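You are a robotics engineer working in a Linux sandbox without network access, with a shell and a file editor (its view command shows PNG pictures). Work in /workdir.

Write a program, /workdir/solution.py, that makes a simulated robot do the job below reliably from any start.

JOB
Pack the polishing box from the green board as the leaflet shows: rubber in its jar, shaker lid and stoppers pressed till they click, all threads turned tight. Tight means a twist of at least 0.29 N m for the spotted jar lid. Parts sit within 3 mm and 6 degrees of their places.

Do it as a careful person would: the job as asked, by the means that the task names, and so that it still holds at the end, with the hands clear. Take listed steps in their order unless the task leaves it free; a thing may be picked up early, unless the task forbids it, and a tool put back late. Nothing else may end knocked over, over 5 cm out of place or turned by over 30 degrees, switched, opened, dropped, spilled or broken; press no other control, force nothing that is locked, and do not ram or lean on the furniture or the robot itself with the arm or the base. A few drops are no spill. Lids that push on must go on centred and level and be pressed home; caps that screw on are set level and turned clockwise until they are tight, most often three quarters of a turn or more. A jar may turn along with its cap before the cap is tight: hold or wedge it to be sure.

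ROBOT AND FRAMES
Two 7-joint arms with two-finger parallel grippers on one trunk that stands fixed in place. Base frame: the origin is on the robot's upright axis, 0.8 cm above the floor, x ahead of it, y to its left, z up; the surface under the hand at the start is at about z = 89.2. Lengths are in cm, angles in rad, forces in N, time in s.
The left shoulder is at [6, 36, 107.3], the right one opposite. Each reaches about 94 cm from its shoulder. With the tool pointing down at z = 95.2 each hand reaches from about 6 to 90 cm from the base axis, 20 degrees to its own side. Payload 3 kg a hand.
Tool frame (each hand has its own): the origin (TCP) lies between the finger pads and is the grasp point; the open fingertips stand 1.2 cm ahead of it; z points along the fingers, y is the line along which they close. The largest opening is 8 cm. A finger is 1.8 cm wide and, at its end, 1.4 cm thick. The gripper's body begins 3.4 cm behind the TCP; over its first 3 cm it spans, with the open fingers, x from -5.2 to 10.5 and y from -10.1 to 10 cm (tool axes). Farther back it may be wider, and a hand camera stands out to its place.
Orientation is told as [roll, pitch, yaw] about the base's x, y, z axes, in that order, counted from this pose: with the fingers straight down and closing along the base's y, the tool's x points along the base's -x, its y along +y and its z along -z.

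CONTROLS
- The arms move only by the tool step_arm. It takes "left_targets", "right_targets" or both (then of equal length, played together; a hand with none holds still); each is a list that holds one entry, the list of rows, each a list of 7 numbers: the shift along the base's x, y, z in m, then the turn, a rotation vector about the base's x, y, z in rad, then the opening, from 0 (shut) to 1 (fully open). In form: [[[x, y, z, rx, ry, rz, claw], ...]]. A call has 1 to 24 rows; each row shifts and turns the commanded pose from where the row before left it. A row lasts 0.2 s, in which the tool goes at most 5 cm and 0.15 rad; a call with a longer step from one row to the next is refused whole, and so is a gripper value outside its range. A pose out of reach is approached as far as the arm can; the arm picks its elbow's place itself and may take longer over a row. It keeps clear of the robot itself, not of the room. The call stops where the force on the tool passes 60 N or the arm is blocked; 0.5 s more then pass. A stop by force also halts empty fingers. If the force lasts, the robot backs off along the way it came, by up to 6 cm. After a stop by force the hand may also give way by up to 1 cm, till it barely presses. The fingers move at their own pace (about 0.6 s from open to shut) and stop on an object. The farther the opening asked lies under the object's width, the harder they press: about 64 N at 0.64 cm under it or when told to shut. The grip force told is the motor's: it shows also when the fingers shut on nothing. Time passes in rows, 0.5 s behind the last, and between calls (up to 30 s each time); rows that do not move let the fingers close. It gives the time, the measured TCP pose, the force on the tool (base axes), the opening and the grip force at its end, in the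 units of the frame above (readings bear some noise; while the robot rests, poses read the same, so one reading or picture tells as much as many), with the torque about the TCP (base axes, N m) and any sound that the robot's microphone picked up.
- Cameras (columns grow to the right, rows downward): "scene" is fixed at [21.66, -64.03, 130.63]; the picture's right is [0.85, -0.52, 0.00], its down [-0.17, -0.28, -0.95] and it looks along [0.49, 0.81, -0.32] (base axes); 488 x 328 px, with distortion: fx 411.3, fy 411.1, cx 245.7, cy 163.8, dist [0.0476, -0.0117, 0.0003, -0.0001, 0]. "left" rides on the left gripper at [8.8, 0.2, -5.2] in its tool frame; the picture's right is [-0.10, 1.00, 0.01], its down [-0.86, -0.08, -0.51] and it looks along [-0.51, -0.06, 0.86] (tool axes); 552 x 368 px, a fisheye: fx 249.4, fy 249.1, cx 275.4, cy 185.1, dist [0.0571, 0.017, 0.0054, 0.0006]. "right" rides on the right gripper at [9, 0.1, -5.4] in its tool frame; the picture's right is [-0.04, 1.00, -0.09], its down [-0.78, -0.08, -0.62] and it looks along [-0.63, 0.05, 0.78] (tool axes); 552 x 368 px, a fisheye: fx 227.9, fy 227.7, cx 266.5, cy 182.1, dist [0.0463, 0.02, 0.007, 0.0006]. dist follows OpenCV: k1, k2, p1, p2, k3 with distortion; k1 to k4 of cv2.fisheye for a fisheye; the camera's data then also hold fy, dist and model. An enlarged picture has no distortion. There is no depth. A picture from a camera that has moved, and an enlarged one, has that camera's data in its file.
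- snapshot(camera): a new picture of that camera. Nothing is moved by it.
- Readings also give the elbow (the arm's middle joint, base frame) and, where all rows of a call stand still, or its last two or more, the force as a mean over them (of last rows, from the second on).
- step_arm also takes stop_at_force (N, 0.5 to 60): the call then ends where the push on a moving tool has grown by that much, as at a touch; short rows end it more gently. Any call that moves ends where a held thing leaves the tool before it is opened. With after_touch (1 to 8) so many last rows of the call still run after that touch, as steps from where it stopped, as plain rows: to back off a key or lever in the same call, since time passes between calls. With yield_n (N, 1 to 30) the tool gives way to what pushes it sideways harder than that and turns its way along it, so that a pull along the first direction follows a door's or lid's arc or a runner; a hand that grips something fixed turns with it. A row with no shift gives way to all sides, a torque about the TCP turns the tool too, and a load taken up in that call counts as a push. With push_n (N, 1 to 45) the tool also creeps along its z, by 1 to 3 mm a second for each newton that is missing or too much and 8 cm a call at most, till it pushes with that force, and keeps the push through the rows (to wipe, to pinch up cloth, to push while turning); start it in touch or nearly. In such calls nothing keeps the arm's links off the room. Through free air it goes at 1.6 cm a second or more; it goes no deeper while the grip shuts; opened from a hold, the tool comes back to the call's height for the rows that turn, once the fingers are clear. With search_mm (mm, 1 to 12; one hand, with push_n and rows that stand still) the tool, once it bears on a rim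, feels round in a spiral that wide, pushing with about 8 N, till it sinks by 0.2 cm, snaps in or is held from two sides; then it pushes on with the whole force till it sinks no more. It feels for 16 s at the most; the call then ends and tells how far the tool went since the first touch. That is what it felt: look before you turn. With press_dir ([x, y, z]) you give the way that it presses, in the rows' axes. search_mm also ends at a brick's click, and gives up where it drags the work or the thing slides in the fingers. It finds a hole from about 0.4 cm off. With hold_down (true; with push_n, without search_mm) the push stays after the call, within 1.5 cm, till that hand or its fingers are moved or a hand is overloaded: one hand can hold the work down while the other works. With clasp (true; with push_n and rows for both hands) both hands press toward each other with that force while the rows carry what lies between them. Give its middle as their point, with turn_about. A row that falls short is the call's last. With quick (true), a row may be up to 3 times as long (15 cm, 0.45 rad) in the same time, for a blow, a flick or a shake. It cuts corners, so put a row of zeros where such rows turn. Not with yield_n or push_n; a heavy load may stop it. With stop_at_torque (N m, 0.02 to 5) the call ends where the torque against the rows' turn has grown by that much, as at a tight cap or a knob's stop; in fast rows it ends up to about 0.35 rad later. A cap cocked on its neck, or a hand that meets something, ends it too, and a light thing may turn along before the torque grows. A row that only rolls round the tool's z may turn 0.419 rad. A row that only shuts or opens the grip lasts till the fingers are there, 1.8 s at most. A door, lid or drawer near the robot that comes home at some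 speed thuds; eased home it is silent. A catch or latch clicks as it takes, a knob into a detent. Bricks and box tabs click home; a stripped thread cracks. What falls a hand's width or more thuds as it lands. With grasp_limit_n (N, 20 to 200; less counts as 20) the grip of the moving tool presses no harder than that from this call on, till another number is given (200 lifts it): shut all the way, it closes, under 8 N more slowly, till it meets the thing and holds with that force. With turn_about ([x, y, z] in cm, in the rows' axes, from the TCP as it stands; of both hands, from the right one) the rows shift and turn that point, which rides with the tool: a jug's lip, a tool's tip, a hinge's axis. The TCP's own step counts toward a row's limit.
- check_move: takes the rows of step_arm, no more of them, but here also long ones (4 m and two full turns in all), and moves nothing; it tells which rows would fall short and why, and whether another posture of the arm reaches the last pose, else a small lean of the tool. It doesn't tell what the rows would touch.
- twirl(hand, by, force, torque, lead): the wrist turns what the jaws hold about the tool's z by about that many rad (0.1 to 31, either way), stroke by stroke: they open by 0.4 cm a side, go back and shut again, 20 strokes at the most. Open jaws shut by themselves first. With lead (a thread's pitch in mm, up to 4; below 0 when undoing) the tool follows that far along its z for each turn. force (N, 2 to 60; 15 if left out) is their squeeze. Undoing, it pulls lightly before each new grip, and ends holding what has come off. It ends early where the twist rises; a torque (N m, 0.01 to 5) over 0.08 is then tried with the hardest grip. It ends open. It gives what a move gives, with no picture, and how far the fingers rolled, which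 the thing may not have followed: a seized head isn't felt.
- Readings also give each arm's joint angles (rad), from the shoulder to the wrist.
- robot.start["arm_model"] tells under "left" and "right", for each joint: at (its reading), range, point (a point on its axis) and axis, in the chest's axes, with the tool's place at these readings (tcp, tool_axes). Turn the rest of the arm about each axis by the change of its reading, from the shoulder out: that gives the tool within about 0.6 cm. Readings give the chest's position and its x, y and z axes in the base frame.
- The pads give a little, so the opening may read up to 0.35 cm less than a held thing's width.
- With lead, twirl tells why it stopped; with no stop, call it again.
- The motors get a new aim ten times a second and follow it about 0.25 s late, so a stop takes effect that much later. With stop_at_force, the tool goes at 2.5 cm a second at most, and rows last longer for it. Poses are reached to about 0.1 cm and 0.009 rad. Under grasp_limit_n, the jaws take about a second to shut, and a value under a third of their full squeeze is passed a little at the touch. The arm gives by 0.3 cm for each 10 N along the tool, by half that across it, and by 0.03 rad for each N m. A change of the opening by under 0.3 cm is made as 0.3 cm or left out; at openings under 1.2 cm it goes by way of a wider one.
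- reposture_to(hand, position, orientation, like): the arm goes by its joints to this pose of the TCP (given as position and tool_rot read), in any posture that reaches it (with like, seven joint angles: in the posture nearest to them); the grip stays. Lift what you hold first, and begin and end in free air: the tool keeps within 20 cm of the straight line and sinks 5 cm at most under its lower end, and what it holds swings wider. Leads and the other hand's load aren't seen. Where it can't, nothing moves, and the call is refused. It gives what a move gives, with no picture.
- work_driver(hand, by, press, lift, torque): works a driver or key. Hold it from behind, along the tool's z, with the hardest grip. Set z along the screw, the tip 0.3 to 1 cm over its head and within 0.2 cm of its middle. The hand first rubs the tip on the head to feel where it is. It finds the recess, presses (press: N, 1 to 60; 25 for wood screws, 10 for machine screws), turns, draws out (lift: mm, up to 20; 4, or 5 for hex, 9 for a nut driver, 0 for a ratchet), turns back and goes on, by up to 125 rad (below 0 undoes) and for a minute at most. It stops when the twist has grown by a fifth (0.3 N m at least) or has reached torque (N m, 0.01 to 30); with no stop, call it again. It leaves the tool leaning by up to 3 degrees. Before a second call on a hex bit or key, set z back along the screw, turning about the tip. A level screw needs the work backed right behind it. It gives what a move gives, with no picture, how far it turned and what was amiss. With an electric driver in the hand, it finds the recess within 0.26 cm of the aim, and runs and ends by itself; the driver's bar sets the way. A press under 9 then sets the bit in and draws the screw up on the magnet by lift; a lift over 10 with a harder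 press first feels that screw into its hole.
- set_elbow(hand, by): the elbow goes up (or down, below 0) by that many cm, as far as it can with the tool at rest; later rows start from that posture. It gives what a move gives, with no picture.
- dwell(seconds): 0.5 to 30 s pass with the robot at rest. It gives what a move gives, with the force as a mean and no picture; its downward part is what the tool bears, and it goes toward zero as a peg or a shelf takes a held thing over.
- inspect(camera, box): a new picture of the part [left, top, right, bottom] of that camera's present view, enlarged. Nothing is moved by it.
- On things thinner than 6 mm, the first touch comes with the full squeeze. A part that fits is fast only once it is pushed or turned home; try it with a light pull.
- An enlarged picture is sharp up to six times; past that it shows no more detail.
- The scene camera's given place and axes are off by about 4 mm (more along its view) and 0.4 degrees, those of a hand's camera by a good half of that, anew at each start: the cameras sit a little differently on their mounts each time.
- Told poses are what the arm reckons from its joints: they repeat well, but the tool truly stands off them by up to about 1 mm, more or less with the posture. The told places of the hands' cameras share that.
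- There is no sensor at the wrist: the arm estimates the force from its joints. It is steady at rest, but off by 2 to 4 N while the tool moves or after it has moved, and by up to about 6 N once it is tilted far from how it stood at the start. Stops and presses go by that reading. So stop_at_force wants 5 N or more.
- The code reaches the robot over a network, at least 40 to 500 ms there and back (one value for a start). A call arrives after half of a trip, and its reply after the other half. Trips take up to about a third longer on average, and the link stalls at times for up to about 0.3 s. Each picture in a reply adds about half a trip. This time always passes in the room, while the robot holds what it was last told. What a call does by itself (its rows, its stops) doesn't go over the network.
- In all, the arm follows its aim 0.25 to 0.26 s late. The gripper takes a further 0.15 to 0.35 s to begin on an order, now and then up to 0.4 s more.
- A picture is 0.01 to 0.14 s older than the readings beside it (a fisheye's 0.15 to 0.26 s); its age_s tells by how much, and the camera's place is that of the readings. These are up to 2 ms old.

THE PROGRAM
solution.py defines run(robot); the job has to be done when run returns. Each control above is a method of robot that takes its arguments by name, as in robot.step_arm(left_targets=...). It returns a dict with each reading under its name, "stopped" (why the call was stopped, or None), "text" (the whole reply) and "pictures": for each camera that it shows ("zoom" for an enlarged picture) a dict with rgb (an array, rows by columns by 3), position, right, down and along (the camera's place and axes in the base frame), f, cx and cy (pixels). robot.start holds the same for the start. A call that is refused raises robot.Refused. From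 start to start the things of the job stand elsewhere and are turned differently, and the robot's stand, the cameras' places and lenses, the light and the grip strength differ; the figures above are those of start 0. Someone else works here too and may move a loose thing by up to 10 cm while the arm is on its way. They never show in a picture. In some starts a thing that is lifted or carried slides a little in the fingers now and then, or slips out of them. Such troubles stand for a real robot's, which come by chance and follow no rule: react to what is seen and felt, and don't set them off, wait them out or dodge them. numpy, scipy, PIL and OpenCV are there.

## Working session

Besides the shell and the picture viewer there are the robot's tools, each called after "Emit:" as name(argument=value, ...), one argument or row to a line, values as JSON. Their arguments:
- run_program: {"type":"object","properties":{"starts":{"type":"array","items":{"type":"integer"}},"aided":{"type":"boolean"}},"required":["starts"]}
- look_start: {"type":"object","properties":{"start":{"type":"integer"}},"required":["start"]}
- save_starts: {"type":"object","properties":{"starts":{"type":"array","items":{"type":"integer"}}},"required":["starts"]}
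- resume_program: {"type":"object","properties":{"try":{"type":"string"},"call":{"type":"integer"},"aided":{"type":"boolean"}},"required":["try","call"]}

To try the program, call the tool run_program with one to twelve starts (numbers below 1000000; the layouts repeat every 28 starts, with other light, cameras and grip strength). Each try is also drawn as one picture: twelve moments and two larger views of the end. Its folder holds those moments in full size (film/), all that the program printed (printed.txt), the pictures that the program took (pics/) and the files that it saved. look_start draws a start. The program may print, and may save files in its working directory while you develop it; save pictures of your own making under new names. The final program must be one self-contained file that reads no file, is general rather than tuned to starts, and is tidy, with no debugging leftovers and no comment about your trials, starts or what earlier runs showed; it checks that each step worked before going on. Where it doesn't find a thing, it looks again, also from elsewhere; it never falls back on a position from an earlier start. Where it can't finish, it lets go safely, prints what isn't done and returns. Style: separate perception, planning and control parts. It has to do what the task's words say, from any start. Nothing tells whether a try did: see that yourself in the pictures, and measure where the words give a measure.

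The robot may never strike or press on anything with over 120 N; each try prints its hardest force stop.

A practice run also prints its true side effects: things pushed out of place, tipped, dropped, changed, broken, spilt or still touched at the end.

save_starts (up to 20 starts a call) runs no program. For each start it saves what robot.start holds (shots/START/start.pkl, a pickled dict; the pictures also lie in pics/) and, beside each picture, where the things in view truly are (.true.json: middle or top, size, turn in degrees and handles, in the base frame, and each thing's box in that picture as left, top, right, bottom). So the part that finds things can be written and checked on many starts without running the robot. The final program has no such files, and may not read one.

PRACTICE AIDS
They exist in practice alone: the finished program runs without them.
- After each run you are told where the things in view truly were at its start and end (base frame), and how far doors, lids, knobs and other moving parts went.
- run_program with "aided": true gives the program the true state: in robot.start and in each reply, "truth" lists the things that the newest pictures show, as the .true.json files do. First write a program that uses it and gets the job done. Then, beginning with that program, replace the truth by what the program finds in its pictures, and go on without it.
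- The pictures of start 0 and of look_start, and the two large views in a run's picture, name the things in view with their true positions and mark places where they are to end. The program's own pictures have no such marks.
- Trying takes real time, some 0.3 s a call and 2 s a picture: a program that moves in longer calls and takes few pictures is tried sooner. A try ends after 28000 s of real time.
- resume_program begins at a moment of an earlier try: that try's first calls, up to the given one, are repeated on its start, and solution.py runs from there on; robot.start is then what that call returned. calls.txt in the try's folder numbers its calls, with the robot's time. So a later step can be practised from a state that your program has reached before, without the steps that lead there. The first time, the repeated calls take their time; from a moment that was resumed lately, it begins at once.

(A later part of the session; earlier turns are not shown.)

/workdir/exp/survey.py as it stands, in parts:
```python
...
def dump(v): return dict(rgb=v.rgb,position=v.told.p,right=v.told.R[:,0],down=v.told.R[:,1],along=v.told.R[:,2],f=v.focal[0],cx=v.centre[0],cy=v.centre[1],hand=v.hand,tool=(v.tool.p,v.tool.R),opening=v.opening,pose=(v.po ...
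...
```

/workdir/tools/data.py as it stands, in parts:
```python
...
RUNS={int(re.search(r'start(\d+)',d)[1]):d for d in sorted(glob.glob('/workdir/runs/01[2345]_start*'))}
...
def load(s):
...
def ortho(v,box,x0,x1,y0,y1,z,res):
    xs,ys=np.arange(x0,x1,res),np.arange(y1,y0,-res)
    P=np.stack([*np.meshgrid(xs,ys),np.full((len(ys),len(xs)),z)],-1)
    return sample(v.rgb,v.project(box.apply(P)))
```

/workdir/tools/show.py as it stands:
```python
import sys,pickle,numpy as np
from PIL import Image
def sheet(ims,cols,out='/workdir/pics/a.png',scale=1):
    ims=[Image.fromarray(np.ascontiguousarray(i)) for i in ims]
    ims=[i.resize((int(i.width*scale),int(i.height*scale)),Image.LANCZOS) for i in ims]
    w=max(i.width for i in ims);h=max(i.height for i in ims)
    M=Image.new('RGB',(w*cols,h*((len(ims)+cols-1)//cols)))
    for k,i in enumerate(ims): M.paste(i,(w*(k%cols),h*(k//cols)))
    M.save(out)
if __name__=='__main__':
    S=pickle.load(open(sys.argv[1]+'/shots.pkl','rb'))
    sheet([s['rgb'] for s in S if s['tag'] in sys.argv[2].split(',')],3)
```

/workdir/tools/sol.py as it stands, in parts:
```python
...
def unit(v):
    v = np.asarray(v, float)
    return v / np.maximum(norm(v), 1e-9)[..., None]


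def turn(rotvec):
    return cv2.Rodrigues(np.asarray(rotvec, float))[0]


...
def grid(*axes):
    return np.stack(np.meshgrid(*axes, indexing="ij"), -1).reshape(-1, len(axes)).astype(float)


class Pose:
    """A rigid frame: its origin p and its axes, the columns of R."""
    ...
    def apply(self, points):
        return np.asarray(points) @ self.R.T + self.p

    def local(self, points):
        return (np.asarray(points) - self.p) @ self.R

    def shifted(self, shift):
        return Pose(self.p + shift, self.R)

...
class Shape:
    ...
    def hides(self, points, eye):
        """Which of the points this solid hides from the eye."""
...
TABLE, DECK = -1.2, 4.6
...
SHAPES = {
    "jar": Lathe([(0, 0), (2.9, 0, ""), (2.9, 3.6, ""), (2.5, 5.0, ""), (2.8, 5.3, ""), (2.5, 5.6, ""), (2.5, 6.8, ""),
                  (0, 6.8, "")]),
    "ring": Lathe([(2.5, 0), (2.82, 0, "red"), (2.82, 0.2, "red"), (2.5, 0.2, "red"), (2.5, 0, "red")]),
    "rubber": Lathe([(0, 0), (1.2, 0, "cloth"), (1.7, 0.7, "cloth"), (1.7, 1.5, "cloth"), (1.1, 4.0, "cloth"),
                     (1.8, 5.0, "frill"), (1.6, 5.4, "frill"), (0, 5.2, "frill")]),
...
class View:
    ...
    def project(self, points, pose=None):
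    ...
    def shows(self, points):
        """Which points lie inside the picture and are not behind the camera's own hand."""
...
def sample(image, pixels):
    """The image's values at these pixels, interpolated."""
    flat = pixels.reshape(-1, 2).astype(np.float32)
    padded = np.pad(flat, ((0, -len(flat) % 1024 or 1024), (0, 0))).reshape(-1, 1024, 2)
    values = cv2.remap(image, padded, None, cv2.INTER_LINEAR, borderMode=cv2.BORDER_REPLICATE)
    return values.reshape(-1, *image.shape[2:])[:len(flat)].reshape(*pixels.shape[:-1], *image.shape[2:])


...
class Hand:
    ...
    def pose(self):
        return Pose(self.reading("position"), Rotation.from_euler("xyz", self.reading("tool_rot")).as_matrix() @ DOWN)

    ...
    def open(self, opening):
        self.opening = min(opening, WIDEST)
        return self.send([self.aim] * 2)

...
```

```bash
cd /workdir && cat >> tools/data.py <<'E'
NAMES={'stone polish bottle':'polish','stone spirit bottle':'spirit','stone oil bottle':'oil','small rubber jar':'jar','small polishing rubber':'rubber','pumice shaker':'shaker','short polish brush':'brush','shellac stick':'stick','small cork block':'block','cork stopper':'stopper','spotted jar lid':'jar lid','shaker lid':'shaker lid'}
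E
cat > exp/col.py <<'E'
import sys; sys.path.insert(0,'tools')
from data import *
np.set_printoptions(precision=2,suppress=True,linewidth=160)
M=np.array([[1/3,1/3,1/3],[1,-1,0],[0,1,-1]])
D={}
for s in RUNS:
    V,box,T=load(s)
    for v in V:
        if v.tag not in('survey','box'): continue
        L=np.log(cv2.GaussianBlur(v.rgb.astype(np.float32),(0,0),.8)+10)@M.T.astype(np.float32)
        def add(n,P):
            P=P[v.shows(P)]
            if len(P): D.setdefault((s,v.hand),{}).setdefault(n,[]).append(sample(L,v.project(P)))
        if v.tag=='box':
            add('deck',box.apply(grid(np.arange(-10,9,.5),[0,.5,1],[DECK]))); add('baize',box.apply(grid(np.arange(-12,12,.5),[-11.3,11.5],[0]))); continue
        add('table',box.apply(grid(np.arange(-35,25,.5),[-16,-18],[-1.2]))); add('wood',box.apply(grid(np.r_[-27:-24:.2,14:25:.5],[-7.7,-9.9],[2])))
        for t in T:
            n=NAMES.get(t['name'])
            if n=='stick': add('amber',np.array([t['centre']]))
            if n and t['tilt']==0:
                P=Pose(t['centre'],turn(np.radians(t['yaw'])*Z)); sh=SHAPES[n]
                if n=='jar': sh=SHAPES['ring']; P=P.shifted(1.95*Z)
                e=P.local(v.pose.p); k=(np.sum(unit(e-sh.skin)*sh.normals,1)>.4)&~sh.hides(sh.skin,e)
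                for p in set(sh.paints[k])-{''}: add(p+':'+n if p in('red','tin','cork') else p,P.apply(sh.skin[k&(sh.paints==p)]))
pickle.dump(D,open('exp/col.pkl','wb'))
names=sorted({n for d in D.values() for n in d})
med={k:{n:np.median(np.vstack(a),0) for n,a in d.items()} for k,d in D.items()}
ref={k:(m['deck']+m['baize'])/2 for k,m in med.items()}; r0=np.mean(list(ref.values()),0); print(r0)
for n in names:
    ks=[k for k in D if n in D[k]]
    a=np.array([med[k][n] for k in ks]); b=a-np.array([ref[k]-r0 for k in ks]); al=np.vstack([np.vstack(D[k][n])-ref[k]+r0 for k in ks])
    print(f'{n:15s}',len(ks),'raw sd',a.std(0),'norm',b.mean(0),b.std(0),'pix',(np.percentile(al,84,0)-np.percentile(al,16,0))/2)
E
time python3 exp/col.py
```

```text
[4.59 0.1  0.32]
amber           25 raw sd [0.29 0.1  0.52] norm [4.64 0.51 0.98] [0.29 0.09 0.53] pix [0.18 0.07 0.44]
baize           44 raw sd [0.1  0.04 0.05] norm [ 4.52 -0.15  0.17] [0.03 0.02 0.05] pix [0.19 0.24 0.07]
black           20 raw sd [0.12 0.04 0.04] norm [ 4.13  0.04 -0.04] [0.12 0.02 0.07] pix [0.25 0.05 0.09]
blue            17 raw sd [0.17 0.25 0.31] norm [ 4.46 -0.23 -0.49] [0.15 0.27 0.32] pix [0.24 0.15 0.15]
brass           20 raw sd [0.15 0.09 0.19] norm [3.67 0.38 0.71] [0.11 0.07 0.19] pix [0.14 0.1  0.18]
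bristle         22 raw sd [0.09 0.06 0.05] norm [3.92 0.21 0.15] [0.07 0.03 0.06] pix [0.25 0.05 0.07]
brown           28 raw sd [0.23 0.08 0.1 ] norm [4.38 0.44 0.27] [0.22 0.06 0.11] pix [0.33 0.12 0.17]
cloth           31 raw sd [0.24 0.07 0.13] norm [3.71 0.23 0.1 ] [0.24 0.06 0.13] pix [0.27 0.09 0.09]
cork:block      13 raw sd [0.21 0.04 0.05] norm [4.88 0.21 0.3 ] [0.22 0.04 0.07] pix [0.17 0.05 0.07]
cork:stopper    16 raw sd [0.39 0.09 0.06] norm [4.   0.12 0.15] [0.36 0.08 0.07] pix [0.33 0.1  0.09]
cream           23 raw sd [0.2  0.05 0.05] norm [5.21 0.05 0.09] [0.2  0.04 0.07] pix [0.26 0.05 0.08]
deck            44 raw sd [0.1  0.06 0.11] norm [4.66 0.35 0.48] [0.03 0.02 0.05] pix [0.1  0.04 0.1 ]
frill           28 raw sd [0.13 0.07 0.07] norm [4.45 0.34 0.11] [0.1  0.05 0.08] pix [0.28 0.13 0.1 ]
handle          21 raw sd [0.23 0.14 0.2 ] norm [3.96 0.63 0.39] [0.22 0.14 0.2 ] pix [0.43 0.25 0.16]
red:jar         28 raw sd [0.11 0.17 0.12] norm [ 4.51  0.59 -0.1 ] [0.1  0.15 0.11] pix [0.21 0.22 0.14]
red:jar lid     22 raw sd [0.16 0.19 0.14] norm [ 4.77  0.59 -0.13] [0.16 0.18 0.14] pix [0.39 0.35 0.14]
table           44 raw sd [0.1  0.06 0.05] norm [4.39 0.18 0.05] [0.1  0.04 0.07] pix [0.21 0.07 0.08]
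tin:shaker      29 raw sd [0.22 0.07 0.1 ] norm [4.97 0.05 0.03] [0.22 0.06 0.11] pix [0.34 0.04 0.06]
tin:shaker lid  24 raw sd [0.16 0.09 0.1 ] norm [4.84 0.07 0.03] [0.17 0.07 0.1 ] pix [0.29 0.04 0.07]
wood            44 raw sd [0.13 0.06 0.06] norm [5.01 0.16 0.23] [0.13 0.04 0.07] pix [0.17 0.05 0.08]
yellow          28 raw sd [0.34 0.11 0.37] norm [4.34 0.19 0.51] [0.33 0.1  0.38] pix [0.4  0.13 0.45]
real	0m16.224s
user	0m20.391s
sys	0m0.671s
```

```bash
cd /workdir && python3 - <<'E'
import sys; sys.path.insert(0,'tools')
from data import *
np.set_printoptions(precision=2,suppress=True,linewidth=160)
D=pickle.load(open('exp/col.pkl','rb')); Mi=np.linalg.inv(np.array([[1/3,1/3,1/3],[1,-1,0],[0,1,-1]]))
names=sorted({n for d in D.values() for n in d})
im=np.zeros((len(names)*34,130+len(D)*32,3),np.uint8); rng=np.random.default_rng(0)
for i,n in enumerate(names):
    cv2.putText(im,n,(0,i*34+20),0,.5,(255,255,255)); A=[];Md=[]
    for j,k in enumerate(D):
        if n in D[k]:
            ref=(np.median(np.vstack(D[k]['deck']),0)+np.median(np.vstack(D[k]['baize']),0))/2-[4.59,.1,.32]
            a=np.exp(np.vstack(D[k][n])@Mi.T)-10; a=a[rng.integers(len(a),size=900)]; a=a[np.argsort(a.sum(1))]
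            im[i*34:i*34+30,130+j*32:160+j*32]=a.reshape(30,30,3).clip(0,255)
            h=cv2.cvtColor(a[None].astype(np.float32),cv2.COLOR_RGB2HSV)[0]; h[:,0]=(h[:,0]+80)%360-80; A.append(h); Md.append(np.median(h,0))
    A=np.vstack(A); Md=np.array(Md); print(f'{n:15s}',*[f'{c} {Md[:,q].min():.2f}..{Md[:,q].max():.2f} {np.percentile(A[:,q],[10,50,90])}' for q,c in enumerate('HSV')])
sheet([im],1)
E
```

```text
amber           H 17.68..35.06 [20.65 26.58 34.26] S 0.40..1.00 [0.55 0.78 0.93] V 41.29..254.40 [129.92 210.75 244.96]
baize           H 85.39..142.09 [ 21.96 112.44 145.32] S 0.13..0.29 [0.15 0.21 0.52] V 77.54..122.45 [ 70.63  95.27 121.61]
black           H -18.61..234.74 [-52.78  25.83 256.83] S 0.04..0.16 [0.04 0.1  0.22] V 39.77..70.04 [35.65 55.58 82.35]
blue            H 21.50..233.62 [ 37.31 224.26 232.78] S 0.43..0.78 [0.42 0.63 0.75] V 78.92..181.80 [ 78.01 132.24 189.7 ]
brass           H 20.10..39.87 [22.81 31.45 41.48] S 0.64..0.92 [0.61 0.77 0.86] V 37.29..72.95 [39.74 53.26 67.03]
bristle         H 8.89..36.09 [10.46 21.87 35.03] S 0.26..0.46 [0.24 0.34 0.44] V 40.42..73.76 [35.33 52.43 74.16]
brown           H 9.48..25.89 [ 7.58 18.5  26.77] S 0.43..0.73 [0.31 0.57 0.71] V 44.55..147.19 [ 58.78 114.85 165.33]
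cloth           H -24.79..35.30 [-10.64  14.72  29.89] S 0.08..0.60 [0.18 0.34 0.53] V 23.72..91.99 [23.72 36.82 87.22]
cork:block      H 22.62..35.95 [26.5  32.57 35.87] S 0.37..0.49 [0.36 0.41 0.49] V 78.04..195.64 [ 96.27 160.9  190.65]
cork:stopper    H 7.23..95.98 [15.25 29.53 75.57] S 0.07..0.47 [0.11 0.26 0.41] V 26.76..249.21 [28.29 48.85 88.22]
cream           H 13.26..75.97 [19.73 39.06 65.8 ] S 0.05..0.29 [0.05 0.16 0.28] V 111.35..233.27 [117.57 189.52 240.81]
deck            H 20.99..36.29 [22.73 27.86 32.97] S 0.46..0.74 [0.46 0.6  0.69] V 99.20..180.83 [123.56 147.23 173.59]
frill           H 1.22..22.51 [ 1.47 12.5  23.96] S 0.28..0.51 [0.26 0.38 0.53] V 66.33..150.70 [ 61.92 102.73 143.04]
handle          H 6.27..24.43 [ 8.87 16.72 25.77] S 0.36..0.88 [0.39 0.73 0.81] V 66.77..118.54 [ 62.57  78.18 120.89]
red:jar         H -20.03..9.45 [-18.84  -6.13   9.18] S 0.33..0.64 [0.3  0.47 0.63] V 93.56..157.44 [ 88.42 120.56 157.75]
red:jar lid     H -30.14..26.42 [-24.68 -12.71   0.75] S 0.30..0.67 [0.17 0.46 0.67] V 128.70..218.27 [107.86 169.14 222.6 ]
table           H -9.35..34.13 [-9.6  10.78 27.7 ] S 0.10..0.36 [0.13 0.24 0.35] V 63.93..103.18 [ 62.91  82.4  128.4 ]
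tin:shaker      H -26.99..229.50 [-31.24  35.07 211.24] S 0.04..0.58 [0.04 0.09 0.22] V 97.30..213.38 [ 79.07 143.41 207.5 ]
tin:shaker lid  H -36.62..230.36 [-30.67  28.72 220.14] S 0.05..0.57 [0.04 0.09 0.31] V 82.72..175.27 [ 74.21 123.01 174.41]
wood            H 18.37..49.31 [21.15 32.14 44.15] S 0.24..0.49 [0.26 0.34 0.43] V 121.72..216.19 [120.01 170.21 205.51]
yellow          H 26.87..104.20 [25.13 38.57 55.59] S 0.15..0.86 [0.1  0.56 0.82] V 37.68..147.45 [ 53.62 100.67 147.85]
```

View /workdir/pics/a.png

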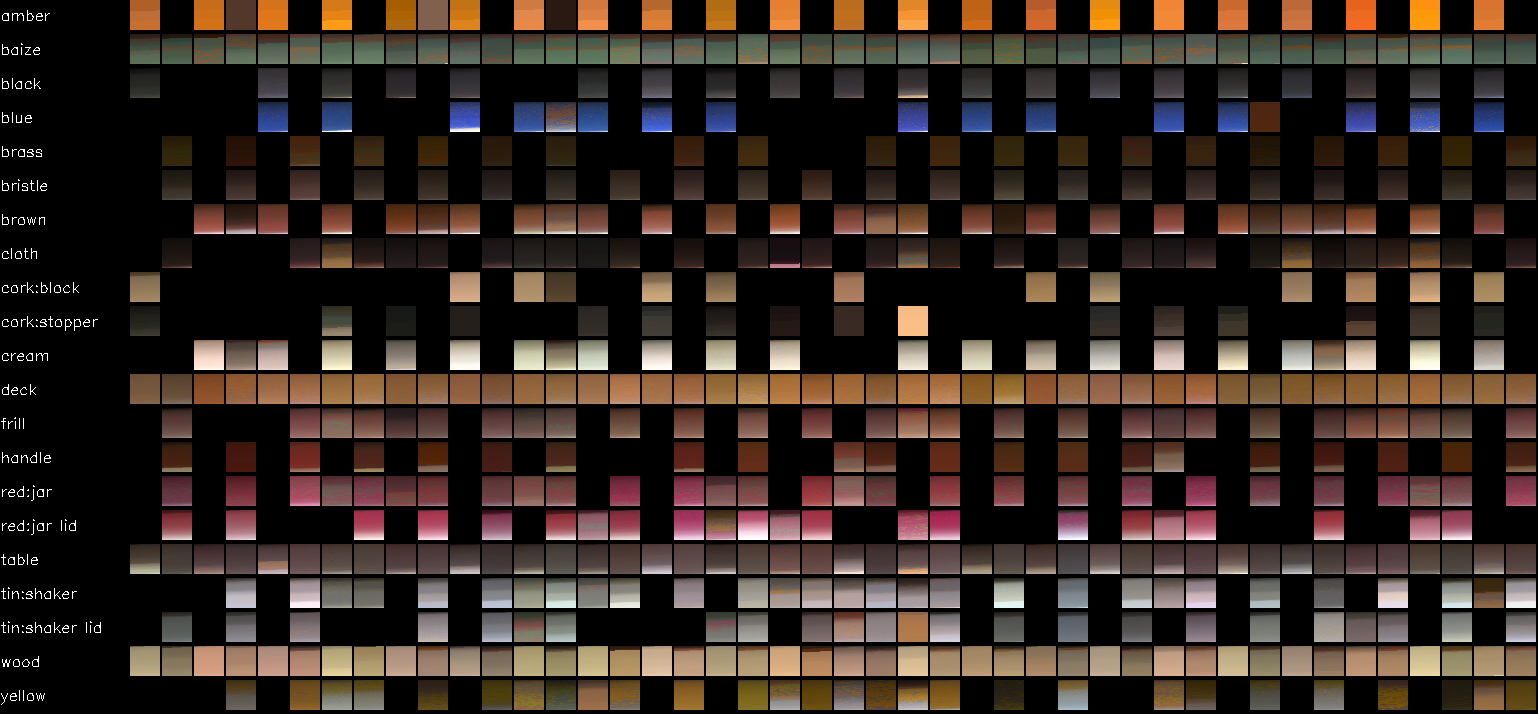

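```bash
cd /workdir && python3 - <<'E'
import sys; sys.path.insert(0,'tools')
from data import *
A=pickle.load(open('runs/006_start0/shots.pkl','rb'));B=pickle.load(open('runs/008_start24/shots.pkl','rb'))
g=lambda i:(255*(i/255.)**.7).astype(np.uint8)
ims=[g(A[i]['rgb']) for i in (15,19,20,7)]+[g(B[i]['rgb']) for i in (0,1,2)]
V,box,T=load(4); t=[t for t in T if t['name']=='small polishing rubber'][0]; print(t)
c=[]
for v in V[-3:]:
    u=v.project(np.array(t['centre'])); c.append(cv2.resize(cv2.getRectSubPix(v.rgb,(92,92),tuple(map(float,u))),None,fx=3,fy=3,interpolation=cv2.INTER_CUBIC))
ims.append(g(np.vstack([np.hstack(c[:2]),np.hstack([c[2],c[2]*0])])))
sheet(ims,4,scale=.8)
E
```

```text
{'name': 'small polishing rubber', 'centre': [80.5, 28.2, 91.1], 'size': [3.6, 3.9, 5.5], 'yaw': -15.0, 'tilt': 88, 'foot_top_z': [88.4, 93.8]}
```

View /workdir/pics/a.png

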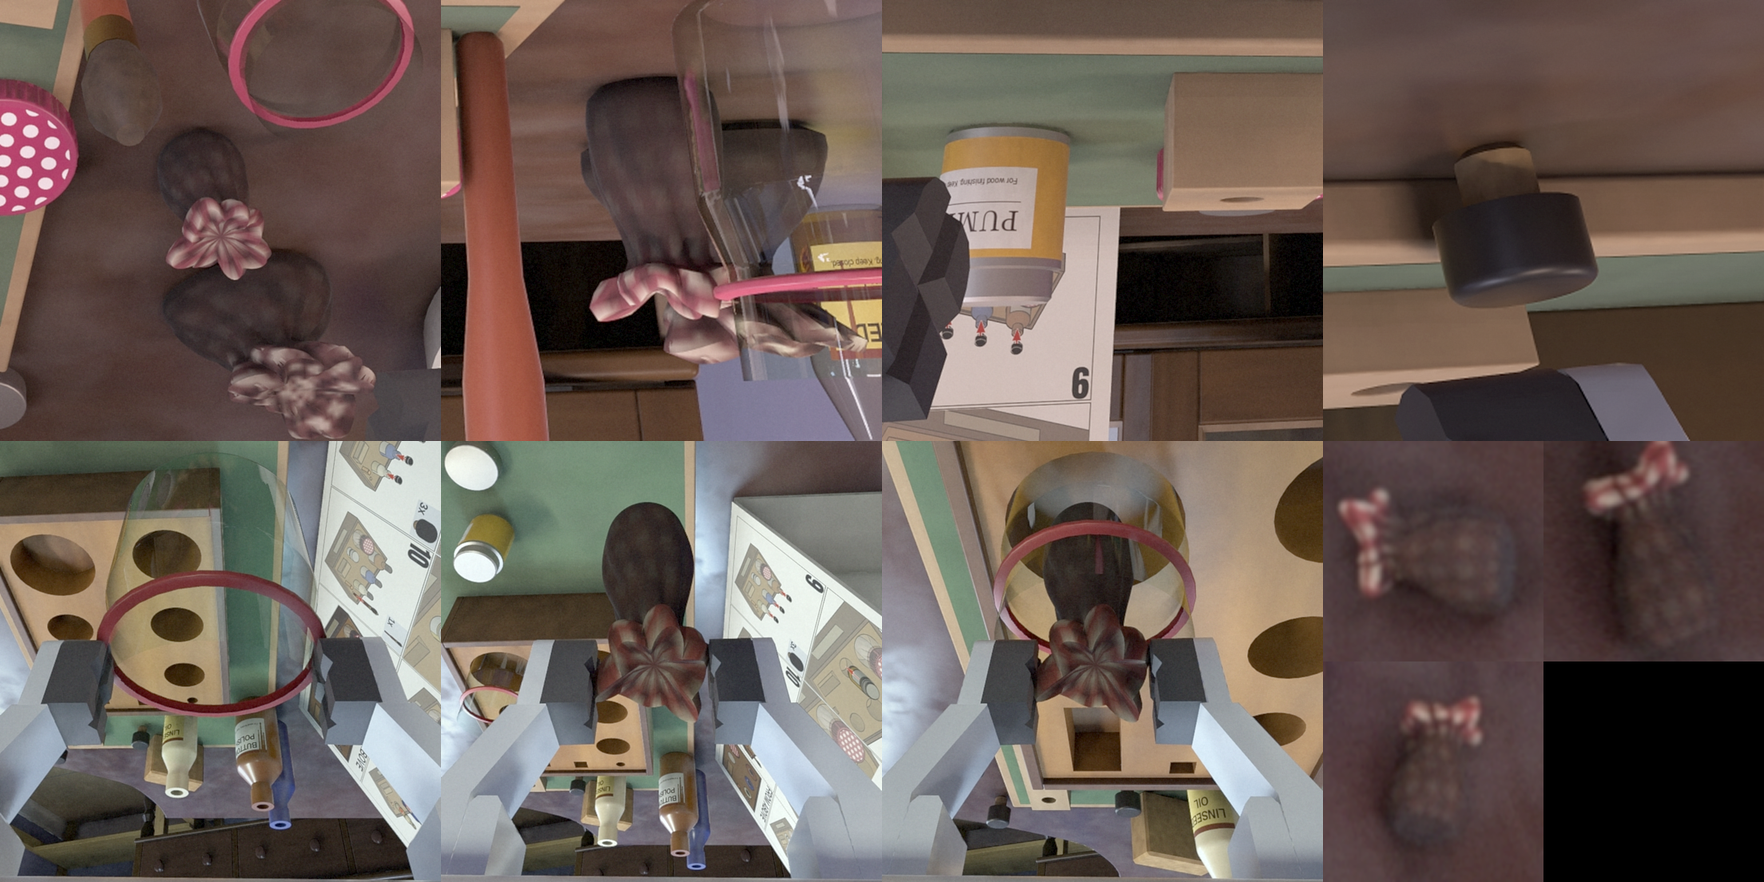

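```bash
cd /workdir && python3 - <<'E'
import sys; sys.path.insert(0,'tools')
from data import *
def G(im):
    im=np.ascontiguousarray((255*(im/255.)**.7).clip(0,255).astype(np.uint8))
    for i in range(0,im.shape[1],60): im[::6,i]=255; im[i,::6]=255
    return im
zs=(5.2,4.8,2.5,1.5,.8,.2); A={z:[] for z in zs}
for s in RUNS:
    V,box,T=load(s); t=[t for t in T if t['name']=='small polishing rubber'][0]
    if t['tilt']: print(s,t['tilt']); continue
    P=Pose(np.array(t['centre'])-2.75*Z,turn(np.radians(t['yaw'])*Z)); l=box.local(P.p)
    for v in [v for v in V if v.tag=='survey'][3:]:
        for z in zs:
            if z>4 or (l[0]>-27 and abs(l[1])<10): A[z].append(ortho(v,P,-3,3,-3,3,z,1/60))
print([len(a) for a in A.values()])
sheet([G(np.mean(A[z],0) if z>4 else np.percentile(A[z],85,axis=0)) for z in zs],3)
E
```

```text
4 88
[63, 63, 30, 30, 30, 30]
```

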